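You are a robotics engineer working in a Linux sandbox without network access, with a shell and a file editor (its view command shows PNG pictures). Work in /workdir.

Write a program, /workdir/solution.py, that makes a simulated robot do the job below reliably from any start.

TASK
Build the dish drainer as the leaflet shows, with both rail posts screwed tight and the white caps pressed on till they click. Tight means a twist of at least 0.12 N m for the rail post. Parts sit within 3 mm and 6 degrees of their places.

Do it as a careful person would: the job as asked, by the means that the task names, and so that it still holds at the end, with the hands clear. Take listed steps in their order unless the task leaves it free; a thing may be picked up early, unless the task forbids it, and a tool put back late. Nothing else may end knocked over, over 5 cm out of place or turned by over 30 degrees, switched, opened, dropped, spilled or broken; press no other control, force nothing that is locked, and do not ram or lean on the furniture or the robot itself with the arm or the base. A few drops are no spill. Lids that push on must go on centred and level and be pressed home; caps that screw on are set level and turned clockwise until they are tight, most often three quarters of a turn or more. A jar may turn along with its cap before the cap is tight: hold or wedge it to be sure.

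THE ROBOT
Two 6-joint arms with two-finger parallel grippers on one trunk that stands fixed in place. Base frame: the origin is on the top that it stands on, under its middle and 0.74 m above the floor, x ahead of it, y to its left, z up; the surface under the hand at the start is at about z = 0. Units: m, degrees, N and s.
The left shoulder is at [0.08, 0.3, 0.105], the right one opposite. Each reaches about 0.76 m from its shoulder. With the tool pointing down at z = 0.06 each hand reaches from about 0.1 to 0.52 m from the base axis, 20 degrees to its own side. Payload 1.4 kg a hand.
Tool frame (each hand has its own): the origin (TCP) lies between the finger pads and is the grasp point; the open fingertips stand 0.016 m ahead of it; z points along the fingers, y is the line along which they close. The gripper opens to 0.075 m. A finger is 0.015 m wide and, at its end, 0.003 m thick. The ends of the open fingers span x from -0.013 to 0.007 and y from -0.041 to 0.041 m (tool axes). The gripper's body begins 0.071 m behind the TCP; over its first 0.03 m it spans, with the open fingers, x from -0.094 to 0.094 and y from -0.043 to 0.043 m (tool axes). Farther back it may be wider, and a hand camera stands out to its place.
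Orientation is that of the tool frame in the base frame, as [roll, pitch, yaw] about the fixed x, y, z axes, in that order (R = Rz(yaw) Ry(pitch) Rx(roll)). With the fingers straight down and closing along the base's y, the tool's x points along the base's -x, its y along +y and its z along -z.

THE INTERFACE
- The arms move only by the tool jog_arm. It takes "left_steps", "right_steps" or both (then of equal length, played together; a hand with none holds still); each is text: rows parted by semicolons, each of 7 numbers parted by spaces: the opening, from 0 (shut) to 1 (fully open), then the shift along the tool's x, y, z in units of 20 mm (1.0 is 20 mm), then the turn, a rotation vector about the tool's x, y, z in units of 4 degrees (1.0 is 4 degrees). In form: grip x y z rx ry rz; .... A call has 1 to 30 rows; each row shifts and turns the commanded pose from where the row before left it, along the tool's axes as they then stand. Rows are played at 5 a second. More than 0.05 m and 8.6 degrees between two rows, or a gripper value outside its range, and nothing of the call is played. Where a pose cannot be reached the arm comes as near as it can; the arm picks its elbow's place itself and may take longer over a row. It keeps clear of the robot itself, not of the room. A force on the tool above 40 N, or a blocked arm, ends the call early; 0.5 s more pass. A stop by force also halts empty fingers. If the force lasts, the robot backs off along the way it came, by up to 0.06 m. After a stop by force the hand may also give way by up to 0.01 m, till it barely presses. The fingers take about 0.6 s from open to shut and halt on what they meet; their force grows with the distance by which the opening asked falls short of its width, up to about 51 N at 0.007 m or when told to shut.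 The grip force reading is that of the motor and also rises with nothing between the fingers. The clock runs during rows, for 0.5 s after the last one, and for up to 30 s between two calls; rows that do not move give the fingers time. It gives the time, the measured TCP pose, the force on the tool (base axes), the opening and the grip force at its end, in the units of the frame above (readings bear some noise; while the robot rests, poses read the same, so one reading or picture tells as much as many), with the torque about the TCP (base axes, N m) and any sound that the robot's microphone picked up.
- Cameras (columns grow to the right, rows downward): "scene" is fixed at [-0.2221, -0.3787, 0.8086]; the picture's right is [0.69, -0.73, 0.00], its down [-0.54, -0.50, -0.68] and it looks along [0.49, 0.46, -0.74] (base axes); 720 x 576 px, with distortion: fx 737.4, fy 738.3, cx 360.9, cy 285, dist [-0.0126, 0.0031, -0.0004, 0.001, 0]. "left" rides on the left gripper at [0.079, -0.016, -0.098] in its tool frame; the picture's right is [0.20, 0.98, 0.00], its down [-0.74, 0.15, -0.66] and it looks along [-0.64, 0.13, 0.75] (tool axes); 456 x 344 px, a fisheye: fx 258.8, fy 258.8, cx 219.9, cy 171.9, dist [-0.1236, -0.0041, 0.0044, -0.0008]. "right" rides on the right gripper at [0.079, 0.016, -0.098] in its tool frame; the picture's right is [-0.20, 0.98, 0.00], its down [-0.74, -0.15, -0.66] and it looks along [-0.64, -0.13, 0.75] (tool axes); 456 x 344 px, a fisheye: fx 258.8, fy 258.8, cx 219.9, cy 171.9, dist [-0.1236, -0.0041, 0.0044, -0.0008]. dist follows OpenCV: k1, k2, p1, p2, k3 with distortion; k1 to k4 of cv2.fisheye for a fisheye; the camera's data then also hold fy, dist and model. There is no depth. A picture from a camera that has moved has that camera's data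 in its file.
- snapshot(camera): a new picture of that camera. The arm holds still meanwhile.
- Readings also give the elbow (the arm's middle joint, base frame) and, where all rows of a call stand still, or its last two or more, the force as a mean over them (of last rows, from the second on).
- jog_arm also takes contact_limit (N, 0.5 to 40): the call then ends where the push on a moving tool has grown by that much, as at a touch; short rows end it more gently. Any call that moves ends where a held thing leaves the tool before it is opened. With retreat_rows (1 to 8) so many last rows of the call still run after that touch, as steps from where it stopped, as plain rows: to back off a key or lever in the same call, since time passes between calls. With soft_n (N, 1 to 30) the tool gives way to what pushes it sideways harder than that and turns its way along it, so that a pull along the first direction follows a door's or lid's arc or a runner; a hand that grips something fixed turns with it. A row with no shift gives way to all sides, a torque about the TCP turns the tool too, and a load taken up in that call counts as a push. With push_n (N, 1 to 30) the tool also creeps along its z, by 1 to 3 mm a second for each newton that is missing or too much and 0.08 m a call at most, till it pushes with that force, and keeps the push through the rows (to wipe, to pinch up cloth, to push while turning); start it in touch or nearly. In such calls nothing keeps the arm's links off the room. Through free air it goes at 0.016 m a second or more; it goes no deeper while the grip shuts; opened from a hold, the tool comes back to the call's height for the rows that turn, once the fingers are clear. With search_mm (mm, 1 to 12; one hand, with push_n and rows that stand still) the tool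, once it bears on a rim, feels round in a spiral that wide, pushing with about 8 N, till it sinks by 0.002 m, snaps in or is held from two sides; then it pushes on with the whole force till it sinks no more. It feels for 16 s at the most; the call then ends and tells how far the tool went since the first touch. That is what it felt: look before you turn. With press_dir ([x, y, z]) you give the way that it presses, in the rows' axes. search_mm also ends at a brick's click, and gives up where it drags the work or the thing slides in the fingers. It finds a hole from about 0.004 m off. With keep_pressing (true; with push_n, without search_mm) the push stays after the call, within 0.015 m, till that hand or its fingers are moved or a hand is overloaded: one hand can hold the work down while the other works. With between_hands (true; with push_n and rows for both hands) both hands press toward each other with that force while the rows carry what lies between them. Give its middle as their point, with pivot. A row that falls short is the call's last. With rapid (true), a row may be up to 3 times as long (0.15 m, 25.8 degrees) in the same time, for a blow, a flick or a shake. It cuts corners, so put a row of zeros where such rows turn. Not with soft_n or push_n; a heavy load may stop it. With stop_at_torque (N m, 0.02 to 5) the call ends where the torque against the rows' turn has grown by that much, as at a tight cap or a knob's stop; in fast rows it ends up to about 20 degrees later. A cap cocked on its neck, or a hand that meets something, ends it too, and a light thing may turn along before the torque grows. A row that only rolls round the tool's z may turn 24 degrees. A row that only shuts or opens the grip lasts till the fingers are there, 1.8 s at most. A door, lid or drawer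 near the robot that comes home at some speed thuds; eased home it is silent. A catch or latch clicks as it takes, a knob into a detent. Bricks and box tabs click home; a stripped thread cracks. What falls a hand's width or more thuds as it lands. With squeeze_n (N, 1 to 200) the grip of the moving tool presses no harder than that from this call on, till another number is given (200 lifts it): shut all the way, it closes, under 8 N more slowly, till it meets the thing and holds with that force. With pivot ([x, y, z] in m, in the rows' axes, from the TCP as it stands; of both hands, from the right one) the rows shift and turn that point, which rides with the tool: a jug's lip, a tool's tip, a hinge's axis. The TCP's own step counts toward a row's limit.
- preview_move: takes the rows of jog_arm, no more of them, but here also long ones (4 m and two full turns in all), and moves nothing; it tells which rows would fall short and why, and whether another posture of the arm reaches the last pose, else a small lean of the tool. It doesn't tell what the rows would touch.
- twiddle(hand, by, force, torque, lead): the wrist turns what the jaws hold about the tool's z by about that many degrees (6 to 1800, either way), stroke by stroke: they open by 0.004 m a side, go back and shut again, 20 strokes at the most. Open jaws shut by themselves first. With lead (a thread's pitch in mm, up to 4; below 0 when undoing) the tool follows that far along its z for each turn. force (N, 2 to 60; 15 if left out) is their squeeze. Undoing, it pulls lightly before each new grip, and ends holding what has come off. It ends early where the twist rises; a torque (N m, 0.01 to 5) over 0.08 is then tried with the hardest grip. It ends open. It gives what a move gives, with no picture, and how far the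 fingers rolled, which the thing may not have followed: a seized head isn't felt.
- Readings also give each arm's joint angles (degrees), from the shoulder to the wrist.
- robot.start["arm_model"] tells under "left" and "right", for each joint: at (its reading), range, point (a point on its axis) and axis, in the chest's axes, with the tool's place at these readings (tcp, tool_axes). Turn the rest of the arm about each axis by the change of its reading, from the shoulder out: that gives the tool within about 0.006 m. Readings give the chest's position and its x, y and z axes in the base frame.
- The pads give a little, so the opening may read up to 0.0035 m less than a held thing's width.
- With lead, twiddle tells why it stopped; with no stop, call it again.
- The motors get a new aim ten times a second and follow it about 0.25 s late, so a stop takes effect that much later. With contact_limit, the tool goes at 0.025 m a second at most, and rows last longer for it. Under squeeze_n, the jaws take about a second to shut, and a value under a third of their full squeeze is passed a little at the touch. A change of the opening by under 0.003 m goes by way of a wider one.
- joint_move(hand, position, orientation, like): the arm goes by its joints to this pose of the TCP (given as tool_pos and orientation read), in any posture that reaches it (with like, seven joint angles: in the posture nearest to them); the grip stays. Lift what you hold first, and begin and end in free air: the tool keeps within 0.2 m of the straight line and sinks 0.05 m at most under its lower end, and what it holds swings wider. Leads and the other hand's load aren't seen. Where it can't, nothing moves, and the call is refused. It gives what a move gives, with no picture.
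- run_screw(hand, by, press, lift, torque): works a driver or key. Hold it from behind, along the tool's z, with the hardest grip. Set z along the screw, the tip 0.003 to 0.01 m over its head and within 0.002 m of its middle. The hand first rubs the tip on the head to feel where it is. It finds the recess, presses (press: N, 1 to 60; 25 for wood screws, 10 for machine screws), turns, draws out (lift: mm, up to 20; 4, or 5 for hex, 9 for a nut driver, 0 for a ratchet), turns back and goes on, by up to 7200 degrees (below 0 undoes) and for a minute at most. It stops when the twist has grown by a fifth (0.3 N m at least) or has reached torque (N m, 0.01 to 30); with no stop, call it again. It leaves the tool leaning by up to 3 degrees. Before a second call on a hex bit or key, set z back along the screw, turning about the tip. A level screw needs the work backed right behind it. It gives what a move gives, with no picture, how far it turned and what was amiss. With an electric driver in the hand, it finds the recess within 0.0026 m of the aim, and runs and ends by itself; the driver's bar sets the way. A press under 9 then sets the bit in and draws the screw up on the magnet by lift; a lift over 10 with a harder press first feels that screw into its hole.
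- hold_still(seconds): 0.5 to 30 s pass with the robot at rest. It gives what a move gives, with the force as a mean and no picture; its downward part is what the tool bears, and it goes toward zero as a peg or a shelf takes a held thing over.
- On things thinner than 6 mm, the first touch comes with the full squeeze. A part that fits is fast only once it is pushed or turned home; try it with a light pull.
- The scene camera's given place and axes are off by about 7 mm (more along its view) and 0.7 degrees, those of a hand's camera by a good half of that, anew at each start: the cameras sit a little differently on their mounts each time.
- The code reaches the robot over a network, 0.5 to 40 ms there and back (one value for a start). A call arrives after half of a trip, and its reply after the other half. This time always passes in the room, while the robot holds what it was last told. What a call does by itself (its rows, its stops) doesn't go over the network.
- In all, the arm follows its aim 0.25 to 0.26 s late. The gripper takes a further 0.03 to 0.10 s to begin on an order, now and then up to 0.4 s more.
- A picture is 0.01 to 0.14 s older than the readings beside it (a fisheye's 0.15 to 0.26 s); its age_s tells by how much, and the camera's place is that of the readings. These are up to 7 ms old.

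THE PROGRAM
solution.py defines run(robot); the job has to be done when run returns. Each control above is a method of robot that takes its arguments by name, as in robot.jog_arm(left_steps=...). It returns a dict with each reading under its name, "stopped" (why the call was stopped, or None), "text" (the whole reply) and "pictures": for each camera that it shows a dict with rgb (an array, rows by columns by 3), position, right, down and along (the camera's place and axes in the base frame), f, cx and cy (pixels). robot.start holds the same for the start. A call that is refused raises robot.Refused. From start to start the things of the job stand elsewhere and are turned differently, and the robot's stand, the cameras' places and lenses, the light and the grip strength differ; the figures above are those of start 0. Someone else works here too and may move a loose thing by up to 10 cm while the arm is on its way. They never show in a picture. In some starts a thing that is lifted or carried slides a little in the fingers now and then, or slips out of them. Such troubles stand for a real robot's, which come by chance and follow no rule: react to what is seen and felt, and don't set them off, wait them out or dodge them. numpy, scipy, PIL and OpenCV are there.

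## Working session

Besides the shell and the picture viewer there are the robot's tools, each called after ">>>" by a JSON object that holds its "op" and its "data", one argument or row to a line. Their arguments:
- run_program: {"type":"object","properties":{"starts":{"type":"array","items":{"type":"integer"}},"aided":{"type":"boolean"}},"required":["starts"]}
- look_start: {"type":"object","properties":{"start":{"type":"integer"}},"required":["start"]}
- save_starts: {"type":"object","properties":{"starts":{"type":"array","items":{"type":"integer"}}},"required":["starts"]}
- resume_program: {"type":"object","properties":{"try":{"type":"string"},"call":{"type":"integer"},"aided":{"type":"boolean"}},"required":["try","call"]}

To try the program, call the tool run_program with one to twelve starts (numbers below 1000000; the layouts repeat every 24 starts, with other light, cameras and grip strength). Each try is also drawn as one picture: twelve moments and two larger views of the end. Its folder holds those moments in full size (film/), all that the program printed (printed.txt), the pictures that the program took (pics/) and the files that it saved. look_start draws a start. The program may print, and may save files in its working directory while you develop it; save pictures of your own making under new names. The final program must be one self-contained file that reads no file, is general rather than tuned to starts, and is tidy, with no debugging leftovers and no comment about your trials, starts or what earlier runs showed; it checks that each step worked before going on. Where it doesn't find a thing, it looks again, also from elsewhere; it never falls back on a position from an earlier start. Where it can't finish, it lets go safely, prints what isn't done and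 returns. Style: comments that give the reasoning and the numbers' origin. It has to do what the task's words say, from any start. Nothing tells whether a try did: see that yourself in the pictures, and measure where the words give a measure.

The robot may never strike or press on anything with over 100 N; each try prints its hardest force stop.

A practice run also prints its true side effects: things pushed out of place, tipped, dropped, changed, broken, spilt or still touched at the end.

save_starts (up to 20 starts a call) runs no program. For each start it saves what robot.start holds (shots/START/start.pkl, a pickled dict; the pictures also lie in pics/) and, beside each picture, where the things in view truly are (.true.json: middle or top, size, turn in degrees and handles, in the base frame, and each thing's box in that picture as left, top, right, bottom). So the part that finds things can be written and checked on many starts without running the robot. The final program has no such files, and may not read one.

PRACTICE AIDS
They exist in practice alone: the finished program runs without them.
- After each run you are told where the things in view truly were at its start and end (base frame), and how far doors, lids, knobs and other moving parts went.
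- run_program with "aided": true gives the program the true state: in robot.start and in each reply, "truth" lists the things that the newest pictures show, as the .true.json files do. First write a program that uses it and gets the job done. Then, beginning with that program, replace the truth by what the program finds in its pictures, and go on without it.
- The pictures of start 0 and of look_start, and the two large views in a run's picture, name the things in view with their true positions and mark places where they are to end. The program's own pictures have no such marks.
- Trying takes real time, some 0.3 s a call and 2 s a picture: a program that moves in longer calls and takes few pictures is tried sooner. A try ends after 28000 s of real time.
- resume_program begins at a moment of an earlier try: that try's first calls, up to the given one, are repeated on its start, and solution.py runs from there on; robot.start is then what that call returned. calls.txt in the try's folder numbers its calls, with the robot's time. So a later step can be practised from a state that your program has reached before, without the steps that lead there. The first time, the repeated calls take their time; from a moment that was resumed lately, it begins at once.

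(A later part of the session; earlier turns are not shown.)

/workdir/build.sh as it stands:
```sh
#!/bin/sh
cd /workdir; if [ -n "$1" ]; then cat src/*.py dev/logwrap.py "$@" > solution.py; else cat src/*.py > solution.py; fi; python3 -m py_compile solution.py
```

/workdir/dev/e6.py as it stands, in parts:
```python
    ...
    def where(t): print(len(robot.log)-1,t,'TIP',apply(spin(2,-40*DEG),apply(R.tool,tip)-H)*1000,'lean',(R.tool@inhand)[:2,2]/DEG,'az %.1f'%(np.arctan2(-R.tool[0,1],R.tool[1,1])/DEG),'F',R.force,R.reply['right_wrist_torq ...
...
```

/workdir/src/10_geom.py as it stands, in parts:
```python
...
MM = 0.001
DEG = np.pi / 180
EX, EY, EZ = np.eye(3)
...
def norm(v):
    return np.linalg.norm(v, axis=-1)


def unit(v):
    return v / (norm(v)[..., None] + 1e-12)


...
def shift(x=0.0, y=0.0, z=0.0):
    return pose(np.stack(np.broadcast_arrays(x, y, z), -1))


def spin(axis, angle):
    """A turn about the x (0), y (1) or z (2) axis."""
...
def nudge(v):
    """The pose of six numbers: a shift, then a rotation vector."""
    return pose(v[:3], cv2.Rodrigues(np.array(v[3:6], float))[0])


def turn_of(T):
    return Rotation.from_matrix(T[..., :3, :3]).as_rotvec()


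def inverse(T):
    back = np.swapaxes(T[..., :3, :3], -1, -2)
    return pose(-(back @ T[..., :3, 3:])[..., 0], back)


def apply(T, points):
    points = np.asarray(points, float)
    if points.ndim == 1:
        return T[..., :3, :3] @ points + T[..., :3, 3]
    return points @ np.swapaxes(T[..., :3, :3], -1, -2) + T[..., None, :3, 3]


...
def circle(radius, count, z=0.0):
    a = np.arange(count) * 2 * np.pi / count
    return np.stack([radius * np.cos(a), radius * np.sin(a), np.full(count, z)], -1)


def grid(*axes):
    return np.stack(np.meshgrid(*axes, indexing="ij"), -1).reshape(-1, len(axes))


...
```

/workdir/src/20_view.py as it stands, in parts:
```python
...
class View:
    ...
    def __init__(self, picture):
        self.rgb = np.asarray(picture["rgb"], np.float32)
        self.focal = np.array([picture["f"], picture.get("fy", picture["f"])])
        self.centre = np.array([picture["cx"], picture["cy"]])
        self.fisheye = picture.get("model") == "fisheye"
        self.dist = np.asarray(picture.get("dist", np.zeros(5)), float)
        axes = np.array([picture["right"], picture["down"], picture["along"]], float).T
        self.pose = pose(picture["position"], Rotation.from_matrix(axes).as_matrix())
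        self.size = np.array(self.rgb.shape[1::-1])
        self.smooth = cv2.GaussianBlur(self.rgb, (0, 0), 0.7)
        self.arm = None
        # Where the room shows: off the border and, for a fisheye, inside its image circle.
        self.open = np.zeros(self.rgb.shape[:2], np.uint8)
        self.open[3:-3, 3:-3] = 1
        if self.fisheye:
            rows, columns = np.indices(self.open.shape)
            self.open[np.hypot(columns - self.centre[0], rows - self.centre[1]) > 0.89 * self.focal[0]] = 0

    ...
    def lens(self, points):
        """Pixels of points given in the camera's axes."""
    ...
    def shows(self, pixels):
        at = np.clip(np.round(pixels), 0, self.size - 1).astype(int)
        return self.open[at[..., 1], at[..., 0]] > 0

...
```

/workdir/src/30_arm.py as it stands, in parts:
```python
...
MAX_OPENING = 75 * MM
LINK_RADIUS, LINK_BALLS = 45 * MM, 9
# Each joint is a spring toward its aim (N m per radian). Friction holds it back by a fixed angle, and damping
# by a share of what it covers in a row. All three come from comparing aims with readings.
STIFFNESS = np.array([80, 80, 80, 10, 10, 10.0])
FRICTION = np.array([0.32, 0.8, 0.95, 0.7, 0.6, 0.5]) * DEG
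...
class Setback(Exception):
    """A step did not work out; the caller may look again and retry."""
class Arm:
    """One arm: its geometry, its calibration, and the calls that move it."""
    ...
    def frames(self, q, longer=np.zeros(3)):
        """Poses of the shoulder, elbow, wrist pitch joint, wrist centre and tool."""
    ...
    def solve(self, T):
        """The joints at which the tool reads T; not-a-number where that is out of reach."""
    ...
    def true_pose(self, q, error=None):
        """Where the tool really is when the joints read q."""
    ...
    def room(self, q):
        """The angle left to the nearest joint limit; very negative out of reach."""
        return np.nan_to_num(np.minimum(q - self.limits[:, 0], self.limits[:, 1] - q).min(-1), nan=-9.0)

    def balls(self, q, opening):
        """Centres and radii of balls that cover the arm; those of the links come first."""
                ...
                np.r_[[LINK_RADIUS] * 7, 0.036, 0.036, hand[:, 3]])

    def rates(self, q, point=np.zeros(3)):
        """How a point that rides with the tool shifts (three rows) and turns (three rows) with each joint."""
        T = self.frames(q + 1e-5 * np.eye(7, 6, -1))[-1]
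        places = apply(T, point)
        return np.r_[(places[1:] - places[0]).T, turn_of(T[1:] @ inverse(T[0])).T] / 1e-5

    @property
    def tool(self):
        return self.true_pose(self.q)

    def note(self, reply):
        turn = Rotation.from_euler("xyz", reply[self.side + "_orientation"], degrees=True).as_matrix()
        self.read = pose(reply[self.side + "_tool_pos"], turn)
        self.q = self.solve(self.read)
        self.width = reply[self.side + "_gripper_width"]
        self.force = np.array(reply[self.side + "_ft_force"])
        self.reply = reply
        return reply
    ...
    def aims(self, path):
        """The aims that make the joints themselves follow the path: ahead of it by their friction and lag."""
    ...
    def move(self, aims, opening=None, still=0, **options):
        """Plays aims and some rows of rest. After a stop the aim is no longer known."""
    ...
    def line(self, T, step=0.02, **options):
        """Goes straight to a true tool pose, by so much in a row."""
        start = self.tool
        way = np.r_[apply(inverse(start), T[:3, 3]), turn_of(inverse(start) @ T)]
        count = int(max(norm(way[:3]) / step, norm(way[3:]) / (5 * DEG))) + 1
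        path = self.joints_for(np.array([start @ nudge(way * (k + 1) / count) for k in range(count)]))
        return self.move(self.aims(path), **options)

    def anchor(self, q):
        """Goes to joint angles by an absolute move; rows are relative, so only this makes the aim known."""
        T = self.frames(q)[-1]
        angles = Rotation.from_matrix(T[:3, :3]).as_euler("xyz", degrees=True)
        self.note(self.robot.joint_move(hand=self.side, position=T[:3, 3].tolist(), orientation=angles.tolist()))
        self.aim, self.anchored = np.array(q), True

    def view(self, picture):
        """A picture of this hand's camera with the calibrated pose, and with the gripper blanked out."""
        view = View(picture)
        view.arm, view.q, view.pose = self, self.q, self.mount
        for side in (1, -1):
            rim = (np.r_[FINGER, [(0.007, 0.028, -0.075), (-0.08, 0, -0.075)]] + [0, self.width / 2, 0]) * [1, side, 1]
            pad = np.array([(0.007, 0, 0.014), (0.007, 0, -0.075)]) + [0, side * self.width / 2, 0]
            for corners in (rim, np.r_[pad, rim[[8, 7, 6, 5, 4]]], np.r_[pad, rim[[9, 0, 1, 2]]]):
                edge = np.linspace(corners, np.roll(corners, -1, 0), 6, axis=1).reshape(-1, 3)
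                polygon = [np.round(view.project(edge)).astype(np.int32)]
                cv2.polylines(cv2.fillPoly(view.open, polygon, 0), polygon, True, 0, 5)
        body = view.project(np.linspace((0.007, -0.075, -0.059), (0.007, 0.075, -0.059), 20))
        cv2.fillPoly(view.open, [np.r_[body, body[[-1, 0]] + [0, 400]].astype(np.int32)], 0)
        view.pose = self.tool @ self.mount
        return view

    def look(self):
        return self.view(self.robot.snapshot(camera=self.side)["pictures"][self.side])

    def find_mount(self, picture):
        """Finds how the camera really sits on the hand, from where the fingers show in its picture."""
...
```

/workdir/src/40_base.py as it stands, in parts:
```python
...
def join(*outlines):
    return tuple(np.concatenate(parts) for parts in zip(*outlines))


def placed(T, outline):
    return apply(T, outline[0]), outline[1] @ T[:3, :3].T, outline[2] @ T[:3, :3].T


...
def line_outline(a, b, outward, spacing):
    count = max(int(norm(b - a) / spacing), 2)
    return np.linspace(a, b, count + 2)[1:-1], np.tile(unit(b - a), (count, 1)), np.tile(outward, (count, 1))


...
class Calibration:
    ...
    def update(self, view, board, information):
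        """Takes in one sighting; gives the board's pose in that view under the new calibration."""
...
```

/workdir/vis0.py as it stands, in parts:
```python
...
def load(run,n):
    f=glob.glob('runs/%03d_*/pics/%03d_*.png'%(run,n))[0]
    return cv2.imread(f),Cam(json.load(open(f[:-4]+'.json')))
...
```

```bash
cd /workdir && cp src/50_parts.py old/50_parts_v0.py && cat > src/50_parts.py <<'E'


# ---------------------------------------------------------------- things

class Solid:
    """A box, or with no width a cylinder, round a thing's z axis; sizes in mm."""

    def __init__(self, low, high, length, width=None):
        self.round = width is None
        self.half = np.array([length, width or length, high - low]) * MM / 2
        self.middle = (low + high) * MM / 2 * EZ

    def distance(self, points):
        p = points - self.middle
        d = np.stack([norm(p[..., :2]), np.abs(p[..., 2])], -1) - self.half[1:] if self.round else np.abs(p) - self.half
        return norm(np.maximum(d, 0)) + np.minimum(d.max(-1), 0)

    def entry(self, eye, rays, swell):
        """How far each ray runs till it meets the solid, made larger all round by swell."""
        eye, half, rays = eye - self.middle, self.half + swell, rays + 1e-9
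        a, b = (-half - eye) / rays, (half - eye) / rays
        near, far = np.minimum(a, b).max(-1), np.maximum(a, b).min(-1)
        if self.round:
            square, mixed = (rays[..., :2] ** 2).sum(-1), rays[..., :2] @ eye[:2]
            root = np.sqrt(np.maximum(mixed ** 2 - square * (eye[:2] @ eye[:2] - half[0] ** 2), 0))
            near, far = np.maximum(near, (-mixed - root) / square), np.minimum(far, (root - mixed) / square)
        return np.where((near < far) & (near > 0), near, np.inf)

    def rim(self, spacing):
        if self.round:
            return circle(self.half[0], max(int(2 * np.pi * self.half[0] / spacing), 5))
        corners = np.array([(1, 1, 0), (-1, 1, 0), (-1, -1, 0), (1, -1, 0), (1, 1, 0)]) * self.half
        return np.concatenate([np.linspace(a, b, int(norm(b - a) / spacing) + 1, endpoint=False)
                               for a, b in zip(corners, corners[1:])])

    def skin(self, spacing):
        levels = np.linspace(-1, 1, int(2 * self.half[2] / spacing) + 2) * self.half[2]
        return np.concatenate([self.rim(spacing) + self.middle + z * EZ for z in levels])

    def outline(self, eye):
        """The silhouette as the eye sees it: points, tangents, and directions that lead off the solid."""
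        eye, parts = eye - self.middle, []
        spacing = np.clip(self.half.max() / 8, 4 * MM, 12 * MM)
        if self.round:
            radius, tall = self.half[1], self.half[2] * EZ
            toward, half = np.arctan2(eye[1], eye[0]), np.arccos(min(radius / norm(eye[:2]), 1))
            for spoke in spin(2, toward + np.array([half, -half]))[:, :3, 0]:
                parts.append(line_outline(radius * spoke - tall, radius * spoke + tall, spoke, spacing))
            for way in (-1, 1):
                face_shows = way * eye[2] > tall[2]
                arc = np.linspace(half, 2 * np.pi - half, 11) if face_shows else np.linspace(-half, half, 11)
                spokes = spin(2, toward + arc[1:-1])[:, :3, 0]
                parts.append((radius * spokes + way * tall, np.cross(EZ, spokes), spokes + way * EZ))
        else:
            faces = np.r_[np.eye(3), -np.eye(3)]
            facing = faces @ eye > np.abs(faces) @ self.half
            for a in faces[facing]:
                for b in faces[~facing & (faces @ a == 0)]:
                    along = np.cross(a, b)
                    parts.append(line_outline((a + b - along) * self.half, (a + b + along) * self.half, a + b, spacing))
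        return placed(pose(self.middle), join(*parts))


class Kind:
    """A shape, with its origin in the middle of the face that it rests on, and its colour."""

    def __init__(self, name, colour, *solids):
        self.name, self.colour, self.solids = name, colour, solids
        self.round, self.half, self.middle = solids[0].round, solids[0].half, solids[0].middle
        self.low = min(s.middle[2] - s.half[2] for s in solids)
        self.high = max(s.middle[2] + s.half[2] for s in solids)

    def skin(self, spacing=13 * MM):
        return np.concatenate([s.skin(spacing) for s in self.solids])


# Sizes measured in calibrated close-up pictures. A post is a body, a spigot on top and a stud below.
BASE = Kind("base", "wood", Solid(0, 28, 320, 170))
POST = Kind("rail post", "wood", Solid(0, 115, 22), Solid(115, 135, 10), Solid(-13, 0, 8))
RAIL = Kind("cloth rail", "dark wood", Solid(0, 16, 236, 24))
CUP = Kind("cutlery cup", "steel", Solid(0, 100, 56))
PLATE_PEG = Kind("plate peg", "wood", Solid(0, 95, 12))
GLASS_PEG = Kind("glass peg", "dark wood", Solid(0, 135, 12))
CAP = Kind("cap", "white", Solid(0, 19, 21), Solid(19, 21, 13))
LONG_HOLDER = Kind("holder of the plate pegs", "green", Solid(0, 22, 220, 89))
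SHORT_HOLDER = Kind("holder of the posts", "green", Solid(0, 22, 140, 89))
LEAFLET = Kind("leaflet", "paper", Solid(0, 297, 2, 420))
LEAFLET_LEAN = 28 * DEG
# What comes in each holder, and where its origin is.
SLOTS = {LONG_HOLDER: [(PLATE_PEG, (x, y, 6)) for x in (-90, -45, 0, 45, 90) for y in (-27, 27)],
         SHORT_HOLDER: [(GLASS_PEG, (x, 25, 6)) for x in (-50, 0, 50)] + [(POST, (x, -25, 22)) for x in (-35, 35)]}


class Thing:
    """A thing in the room; it rides with its parent, which may be another thing or an arm."""

    def __init__(self, kind, place, parent=None):
        self.kind, self.fitted = kind, False
        self.put(place, parent)

    def put(self, place, parent=None):
        self.parent, self.local = parent, place if parent is None else inverse(parent.pose) @ place

    @property
    def pose(self):
        return self.local if self.parent is None else self.parent.pose @ self.local

    @property
    def middle(self):
        return apply(self.pose, self.kind.middle)


def obstacle(place, *sizes):
    return Thing(Kind("obstacle", None, Solid(*sizes)), place)


def limbs(arm):
    """An arm as three plain obstacles: upper arm, forearm and hand."""
    shoulder, elbow, _, _, tool = arm.frames(arm.q)
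    return [obstacle(shoulder, 0, 300, 95), obstacle(elbow @ shift(x=-0.02), -30, 290, 120),
            obstacle(tool, -215, 16, 220, 110)]
E
cat > src/60_world.py <<'E'


# ---------------------------------------------------------------- the room, and ways through it

# Friction and lag leave a travelling hand up to about a centimetre off its path.
CLEARANCE = 18 * MM
FAR = 40 * MM
# About how far the hand's outer parts go when a joint turns by a radian.
JOINT_SWEEP = np.array([0.35, 0.35, 0.3, 0.22, 0.18, 0.1])


def sweep(a, b):
    return norm((a - b) * JOINT_SWEEP)


class World:
    """All that is known to be in the room, and how to move the arms among it."""

    def __init__(self, robot):
        self.arms = [Arm(robot, side) for side in ("left", "right")]
        self.random = np.random.default_rng(0)
        self.table = obstacle(pose(), -100, 0, 3000, 3000)
        # The robot's own fixed parts: a mast that leans back between the arms, and each arm's foot and plate.
        self.things = [self.table, obstacle(pose(), 0, 120, 110), obstacle(shift(z=0.1) @ spin(1, -27 * DEG), 0, 700, 80)]
        for arm in self.arms:
            self.things += [obstacle(pose(arm.foot), 0, 150, 125), obstacle(pose(arm.foot), 0, 20, 74, 204)]

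    def of(self, *kinds):
        return [thing for thing in self.things if thing.kind in kinds]

    def add(self, thing):
        self.things.append(thing)
        return thing

    def other(self, arm):
        return self.arms[1 - self.arms.index(arm)]

    def distances(self, points, things, within):
        """The distance from each point to the nearest of these things, or about `within` if that is less."""
        flat = points.reshape(-1, 3)
        x, y, z = np.ascontiguousarray(flat.T)
        least, most, nearest = flat.min(0), flat.max(0), np.full(len(flat), within)
        for thing in things:
            T = thing.pose
            for solid in thing.kind.solids:
                middle, half = apply(T, solid.middle), np.abs(T[:3, :3]) @ solid.half + within
                if (middle - half < most).all() and (middle + half > least).all():
                    near = np.flatnonzero((np.abs(z - middle[2]) < half[2]) & (np.abs(y - middle[1]) < half[1]))
                    near = near[np.abs(x[near] - middle[0]) < half[0]]
                    nearest[near] = np.minimum(nearest[near], solid.distance((flat[near] - T[:3, 3]) @ T[:3, :3]))
        return nearest.reshape(points.shape[:-1])

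    def around(self, arm, ignore=()):
        return [thing for thing in self.things if thing is not arm.held and thing not in ignore] + limbs(self.other(arm))

    def gaps(self, arm, q, opening, ignore=()):
        """The free space round each of the arm's balls, for each row of joint angles."""
        centres, radii = arm.balls(q, opening)
        gaps = self.distances(centres, self.around(arm, ignore), LINK_RADIUS + FAR) - radii
        own = apply(inverse(arm.frames(q)[0]), centres[:, LINK_BALLS:])
        own[..., 2] -= np.clip(own[..., 2], 0, arm.lengths[0])
        gaps[:, LINK_BALLS:] = np.minimum(gaps[:, LINK_BALLS:], norm(own) - LINK_RADIUS - radii[LINK_BALLS:])
        return np.minimum(gaps, FAR)

    def clearance(self, arm, q):
        """The least free space round the arm and what it holds."""
        gaps = self.gaps(arm, q, max(arm.width, arm.opening)).min(1)
        if arm.held:
            skin = apply(arm.true_pose(q) @ arm.held.local, arm.held.kind.skin())
            gaps = np.minimum(gaps, self.distances(skin, self.around(arm), FAR).min(1))
        return gaps

    def depths(self, eye, rays, things, swell=0.0):
        """How far each ray runs till it meets one of these things."""
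        depths = np.full(rays.shape[:-1], np.inf)
        for thing in things:
            T = thing.pose
            for solid in thing.kind.solids:
                depths = np.minimum(depths, solid.entry((eye - T[:3, 3]) @ T[:3, :3], rays @ T[:3, :3], swell))
        return depths

    def route(self, arm, goal):
        """Joint angles for each row of a free way to the goal.

        The shortest way over random stopovers, most of them higher up, is checked leg by leg;
        a blocked leg is struck out and the search repeated.
        """
        ends = np.array([arm.q, goal])
        tight = self.clearance(arm, ends)
        if tight[1] < 0:
            raise Setback(f"there is no room for the {arm.side} hand")

        def surplus(q, wanted):
            # The ends may be in tight places; from there the demand grows gradually.
            gaps = self.clearance(arm, q)
            return gaps, gaps - np.minimum((tight - 2 * MM + 0.15 * sweep(q[:, None], ends)).min(1), wanted)

        for count, wanted in ((0, CLEARANCE), (60, CLEARANCE), (300, CLEARANCE / 2)):
            share = np.clip(self.random.uniform(-0.4, 1.4, (count, 1)), 0, 1)
            size = self.random.uniform(0.15, 1, (count, 1)) * (1 + count / 300)
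            stray = size * DEG * self.random.normal([0, -22, 0, 0, 0, 0], [6, 8, 14, 14, 10, 10], (count, 6))
            nodes = np.clip(ends[0] + share * (ends[1] - ends[0]) + stray, *(arm.limits + [4 * DEG, -4 * DEG]).T)
            nodes = np.r_[ends, nodes[surplus(nodes, wanted + 5 * MM)[1] > 0] if count else nodes]
            lengths, legs = sweep(nodes[:, None], nodes) + 0.04, {}
            for _ in range(1 + count):
                before, chain = dijkstra(lengths, indices=1, return_predecessors=True)[1], [0]
                while before[chain[-1]] >= 0:
                    chain.append(before[chain[-1]])
                if len(chain) == 1:
                    break
                for i, j in zip(chain, chain[1:]):
                    if (i, j) not in legs:
                        q = np.linspace(nodes[i], nodes[j], int(sweep(nodes[i], nodes[j]) / 0.012) + 3)
                        gaps, spare = surplus(q, wanted)
                        if spare.min() < 0:
                            lengths[i, j] = lengths[j, i] = 0
                            break
                        legs[i, j] = q, gaps
                else:
                    return self.paced(arm, *join(*[legs[leg] for leg in zip(chain, chain[1:])]))
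        raise Setback(f"there is no free way for the {arm.side} hand")

    @staticmethod
    def paced(arm, q, gaps):
        """Cuts a way into rows that stay under jog_arm's limits, and are shorter where there is little room."""
        T = arm.frames(q)[-1]
        steps = inverse(T[:-1]) @ T[1:]
        rows = np.max([norm(steps[:, :3, 3]) / 0.036, norm(turn_of(steps)) / (7 * DEG),
                       np.abs(np.diff(q, axis=0)).max(1) / (9 * DEG)], 0)
        clock = np.r_[0, np.cumsum(rows / np.clip(0.3 + gaps[1:] / FAR, 0.3, 1))]
        times = np.linspace(0, clock[-1], int(clock[-1]) + 2)[1:]
        return np.stack([np.interp(times, clock, angles) for angles in q.T], -1)

    def go(self, arm, goal, opening=None, still=1):
        """Brings an arm to the goal; the other one first withdraws."""
        other = self.other(arm)
        if sweep(other.q, PARKED) > 0.05:
            self.drive(other, PARKED, None, 0)
        self.drive(arm, goal, opening, still)

    def drive(self, arm, goal, opening, still):
        if not arm.anchored:
            arm.anchor(np.clip(arm.q, *arm.limits.T))
        if opening is not None:
            arm.opening = opening
        arm.move(arm.aims(self.route(arm, goal)), still=still)
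E
python3 - <<'E'
p='/workdir/src/30_arm.py';s=open(p).read()
s=s.replace('''    @property
    def tool(self):
        return self.true_pose(self.q)
''','''    @property
    def pose(self):
        return self.true_pose(self.q)
''').replace("self.tool","self.pose")
s=s.replace("LINK_RADIUS, LINK_BALLS = 45 * MM, 9\n","LINK_RADIUS, LINK_BALLS = 45 * MM, 9\nPARKED = np.array([0, -25, 75, 80, 0, 0]) * DEG     # the hand high over its own side of the table\n")
open(p,'w').write(s)
E
cat > /tmp/a.py <<'E'
exec(open('/workdir/dev/off.py').read())
class R0:
    def __init__(s,n): s.start=pickle.load(open(f'/workdir/shots/{n}/start.pkl','rb'))
w=World(R0(0));L,R=w.arms
print(L.frames(PARKED)[-1],L.frames(PARKED)[1][:3,3],len(L.balls(L.q,0.03)[1]))
q=np.random.uniform(*L.limits.T,(2000,6));t=time.time();g=w.gaps(L,q,.03);print(time.time()-t,(g.min(1)>0).mean())
t=time.time();p=w.route(L,PARKED);print(time.time()-t,len(p))
E
python3 /tmp/a.py
```

```text
[[-0.64  0.    0.77  0.27]
 [ 0.    1.    0.    0.3 ]
 [-0.77  0.   -0.64  0.36]
 [ 0.    0.    0.    1.  ]] [-0.03  0.3   0.34] 92
0.04227328300476074 0.5195
0.004044294357299805 8
```

```bash
cd /workdir && cat > src/70_find.py <<'E'


# ---------------------------------------------------------------- looking

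LOOK_OPENING = 30 * MM
# The part of the table that the hands can work on.
WORK_AREA = np.array([(-0.09, 0.62), (-0.45, 0.63)])


class Eyes:
    """Chooses where to look from, keeps the pictures, and finds things in them."""

    def __init__(self, world, pictures):
        self.world, self.views, self.calibration = world, [], None
        self.stances, self.windows = {}, {}
        for arm in world.arms:
            q = world.random.uniform([-110, -45, 35, -10, -55, -105], [110, 60, 150, 82, 55, 105], (12000, 6)) * DEG
            tool = arm.frames(q)[-1]
            steep = (tool @ arm.mount)[:, 2, 2] < -0.45
            self.stances[arm] = q[steep & (tool[:, 2, 3] > 0.09) & (tool[:, 2, 2] < -0.5)][:1500]
            self.windows[arm] = arm.view(pictures[arm.side], LOOK_OPENING)

    def look(self, arm):
        view = arm.look()
        view.limbs = limbs(self.world.other(arm)) + limbs(arm)[:2]
        self.views.append(view)
        return view

    def prospects(self, arm, points):
        """The arm's free stances, and how well (0 to 1) each of them shows each point."""
        q = self.stances[arm]
        q = q[self.world.gaps(arm, q, LOOK_OPENING).min(1) > CLEARANCE + 5 * MM]
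        cameras, window = arm.true_pose(q) @ arm.mount, self.windows[arm]
        local = apply(inverse(cameras), points)
        distance = norm(local)
        # From 0.25 m straight above, a pixel is about a millimetre, which is enough for any part.
        sharpness = (0.25 / distance) ** 2 * (cameras[:, None, 2, 3] - points[:, 2]) / distance
        return q, np.sqrt(np.clip(sharpness, 0, 1)) * window.shows(window.lens(local))

    def tour(self, arms, points, count):
        """Takes the pictures that together show the points best, each from several sides."""
        offers = {arm: self.prospects(arm, points) for arm in arms}
        need, chosen = np.ones(len(points)), {arm: [] for arm in arms}
        for _ in range(count):
            ranked = []
            for arm, (q, quality) in offers.items():
                gain = quality @ need
                for earlier in chosen[arm]:
                    gain = gain * np.minimum(sweep(q, earlier) / 0.2, 1)
                for k in np.argsort(-gain)[:8]:
                    eye = (arm.true_pose(q[k]) @ arm.mount)[:3, 3]
                    clear = self.world.depths(eye, unit(points - eye), self.world.things) > norm(points - eye) - 0.04
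                    shown = quality[k] * clear
                    ranked.append((gain[k] * (shown @ need) / (quality[k] @ need + 1e-9), arm, q[k], shown))
            _, arm, q, shown = max(ranked, key=lambda offer: offer[0])
            chosen[arm].append(q)
            need = need * (1 - 0.65 * shown)
        views = []
        for arm, stances in chosen.items():
            while stances:
                self.world.go(arm, stances.pop(sweep(np.array(stances), arm.q).argmin()), LOOK_OPENING, still=2)
                views.append(self.look(arm))
        return views
E
python3 - <<'E'
p='/workdir/src/30_arm.py';s=open(p).read()
s=s.replace("def view(self, picture):","def view(self, picture, width):").replace("[0, self.width / 2, 0]) * [1, side, 1]","[0, width / 2, 0]) * [1, side, 1]").replace("side * self.width / 2","side * width / 2").replace('["pictures"][self.side])\n\n    def find','["pictures"][self.side], self.width)\n\n    def find')
open(p,'w').write(s)
E
cat > dev/s1.py <<'E'
def main(robot):
    w=World(robot);e=Eyes(w,robot.start['pictures'])
    for a in w.arms:
        print(a.find_mount(robot.start['pictures'][a.side]))
        a.move(a.aims(np.linspace(a.q,PARKED,11)[1:]))
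    w.things+=[obstacle(pose(),0,165,3000,3000),obstacle(shift(x=.39)@spin(1,LEAFLET_LEAN)@shift(x=.2),0,300,400,3000),obstacle(shift(y=.89),0,2000,3000,1000)]
    P=grid(np.arange(*WORK_AREA[0],.04),np.arange(*WORK_AREA[1],.04),[0.])
    t=time.time()
    for v in e.tour(w.arms,P,12): print(v.q/DEG,v.eye,(v.arm.aim-v.arm.q)/DEG)
    print(time.time()-t)
E
cat > dev/mock.py <<'E'
class Mock:
    """Ideal kinematic robot (pictures are the start's)."""
    class Refused(Exception): pass
    def __init__(s,n):
        s.start=pickle.load(open(f'/workdir/shots/{n}/start.pkl','rb'));s.st={k:v for k,v in s.start.items() if k!='pictures'};s.st.update(stopped=None,text='');s.log=[0]
        s.T={h:pose(s.st[h+'_tool_pos'],Rotation.from_euler('xyz',s.st[h+'_orientation'],degrees=True).as_matrix()) for h in('left','right')}
        s.arm={h:Arm(s,h) for h in s.T};s.q={h:a.q.copy() for h,a in s.arm.items()}
    def rep(s,dt):
        s.st['clock']+=dt;s.log.append(0)
        for h in s.T:
            T=s.arm[h].frames(s.q[h])[-1]
            s.st[h+'_tool_pos']=T[:3,3].tolist();s.st[h+'_orientation']=Rotation.from_matrix(T[:3,:3]).as_euler('xyz',degrees=True).tolist()
        return dict(s.st)
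    def pull(s,h): a=s.arm[h].solve(s.T[h]);s.q[h]=np.clip(s.q[h],a-FRICTION,a+FRICTION)
    def jog_arm(s,**kw):
        for h in s.T:
            if h+'_steps' in kw:
                rows=kw[h+'_steps'].split(';')
                for row in rows:
                    v=np.array(row.split(),float);s.T[h]=s.T[h]@nudge(np.r_[v[1:4]*.02,v[4:]*4*DEG]);s.st[h+'_gripper_width']=v[0]*.075;s.pull(h)
        return s.rep(.5+.2*len(rows))
    def joint_move(s,hand,position,orientation):
        s.T[hand]=pose(position,Rotation.from_euler('xyz',orientation,degrees=True).as_matrix());s.pull(hand);return s.rep(1)
    def snapshot(s,camera): s.rep(0);s.snaps=getattr(s,'snaps',0)+1;return dict(pictures=s.start['pictures'])
E
cat > /tmp/a.py <<'E'
exec(open('/workdir/dev/off.py').read());exec(open('/workdir/dev/mock.py').read());exec(open('/workdir/dev/s1.py').read())
m=Mock(0);main(m);print(m.st['clock'])
E
python3 /tmp/a.py
```

```text
True
True
[ -5.62 -16.83  72.18  80.98 -30.18  99.86] [0.23 0.15 0.52] [ 0.32  0.8  -0.95 -0.7  -0.6   0.5 ]
[  1.79 -10.31  98.73  81.71 -48.17  91.97] [0.3  0.18 0.4 ] [ 0.32  0.8  -0.95 -0.7  -0.6   0.5 ]
[ -5.95 -35.5  119.21  67.93 -35.56 103.43] [0.22 0.15 0.37] [ 0.32  0.8  -0.95 -0.7  -0.6   0.5 ]
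[-41.64  -3.58 102.52  75.96 -44.84  86.06] [0.17 0.03 0.35] [ 0.32  0.8  -0.95 -0.7  -0.6   0.5 ]
[-37.7   11.81  71.07  80.1   -8.01  66.86] [0.23 0.01 0.32] [ 0.32  0.8  -0.95 -0.7  -0.6   0.5 ]
[-64.48  17.14  68.49  72.28  -9.24  61.43] [ 0.1  -0.06  0.31] [ 0.32  0.8  -0.95 -0.7  -0.6   0.5 ]
[-81.24  -8.98  60.8   72.81  -9.42  90.8 ] [-0.03  0.04  0.51] [ 0.32  0.8  -0.95 -0.7  -0.6   0.5 ]
[-57.06  -6.02  86.1   81.25 -13.47 -18.71] [0.15 0.17 0.29] [ 0.32  0.8  -0.95 -0.7  -0.6   0.5 ]
[-59.27   9.07  74.76  73.03  12.61 -99.35] [0.35 0.07 0.35] [ 0.32  0.8  -0.95 -0.7  -0.6   0.5 ]
[-29.03 -12.14 103.38  77.66  32.05 -82.55] [0.3  0.32 0.34] [ 0.32  0.8  -0.95 -0.7  -0.6   0.5 ]
[-97.29  24.17  60.36  73.42  53.67 -95.16] [ 0.14 -0.08  0.41] [ 0.32  0.8  -0.95 -0.7  -0.6   0.5 ]
[-33.27  36.69  44.3   62.35 -34.23  84.89] [ 0.36 -0.06  0.37] [ 0.32  0.8  -0.95 -0.7  -0.6   0.5 ]
0.4161245822906494
49.10000000000001
```

```bash
cd /workdir && cat > /tmp/a.py <<'E'
exec(open('/workdir/dev/off.py').read());exec(open('/workdir/dev/mock.py').read())
robot=Mock(0);w=World(robot);e=Eyes(w,robot.start['pictures'])
for a in w.arms: a.move(a.aims(np.linspace(a.q,PARKED,11)[1:]))
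w.things+=[obstacle(pose(),0,165,3000,3000),obstacle(shift(x=.39)@spin(1,LEAFLET_LEAN)@shift(x=.2),0,300,400,3000),obstacle(shift(y=.89),0,2000,3000,1000)]
P=grid(np.arange(*WORK_AREA[0],.04),np.arange(*WORK_AREA[1],.04),[0.])
for a in w.arms:
    q,Q=e.prospects(a,P);print(len(e.stances[a]),len(q),Q.sum(1).max(),e.windows[a].open.mean())
E
python3 /tmp/a.py
```

```text
1040 65 102.98063579950988 0.6136780905752754
1040 238 124.22618801142093 0.6150742044063647
```

```bash
cd /workdir && python3 - <<'E'
p='/workdir/src/60_world.py';s=open(p).read()
s=s.replace('''
    def of(self, *kinds):''','''        self.unseen = []    # space that is kept out of because nothing is known about it

    def of(self, *kinds):''')
s=s.replace("return [thing for thing in self.things if thing is not arm.held and thing not in ignore] + limbs(self.other(arm))","things = [thing for thing in self.things if thing is not arm.held and thing not in ignore]\n        return things + self.unseen + limbs(self.other(arm))")
open(p,'w').write(s)
E
sed -i 's/(12000, 6)/(40000, 6)/; s/\[:1500\]//' src/70_find.py; sed -i 's/w.things+=/w.unseen=/' dev/s1.py
cat > /tmp/a.py <<'E'
exec(open('/workdir/dev/off.py').read());exec(open('/workdir/dev/mock.py').read());exec(open('/workdir/dev/s1.py').read())
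m=Mock(0);main(m);print(m.st['clock'])
E
python3 /tmp/a.py; ./build.sh dev/s1.py
```

```text
True
True
[ -7.19 -31.31  95.9   74.01  14.77  96.52] [0.26 0.18 0.38] [ 0.32 -0.8   0.95  0.7   0.6  -0.5 ]
[-22.22   2.46  94.16  80.71 -53.69  91.46] [0.29 0.07 0.38] [ 0.32 -0.8   0.95  0.7   0.6  -0.5 ]
[-35.55   6.27  55.37  78.26 -44.3   93.85] [0.21 0.03 0.52] [ 0.32 -0.8   0.95  0.7   0.6  -0.5 ]
[-17.55 -26.46 110.21  72.49  53.88 -92.8 ] [ 0.26 -0.23  0.43] [ 0.32  0.8  -0.95  0.7  -0.6  -0.5 ]
[ 34.54  -8.41 101.84  70.24  53.88 -90.6 ] [ 0.2  -0.05  0.41] [ 0.32  0.8  -0.95  0.7  -0.6  -0.5 ]
[ 64.92   6.8   82.51  81.62  19.13 -56.26] [ 0.05 -0.01  0.33] [ 0.32  0.8  -0.95  0.7  -0.6  -0.5 ]
[  52.8    26.96   53.2    79.14   20.92 -100.72] [0.22 0.13 0.37] [ 0.32  0.8  -0.95  0.7  -0.6  -0.5 ]
[ 98.95  10.97  84.02  33.52 -12.26 -97.21] [-0.12  0.15  0.33] [ 0.32  0.8  -0.95  0.7  -0.6  -0.5 ]
[ 89.37 -37.99 105.56  75.17 -10.32 -72.03] [-0.05 -0.16  0.32] [ 0.32  0.8  -0.95  0.7  -0.6  -0.5 ]
[  69.46  -33.76  107.2    68.57   37.16 -102.29] [-0.01 -0.1   0.44] [ 0.32  0.8  -0.95  0.7  -0.6  -0.5 ]
[ 52.9   -7.9   97.29  68.71 -30.52 103.73] [ 0.33 -0.18  0.37] [ 0.32  0.8  -0.95  0.7  -0.6  -0.5 ]
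[ 83.58  -4.68  87.96  78.89 -49.02 102.48] [ 0.22 -0.07  0.44] [ 0.32  0.8  -0.95  0.7  -0.6  -0.5 ]
0.6473209857940674
53.6
```

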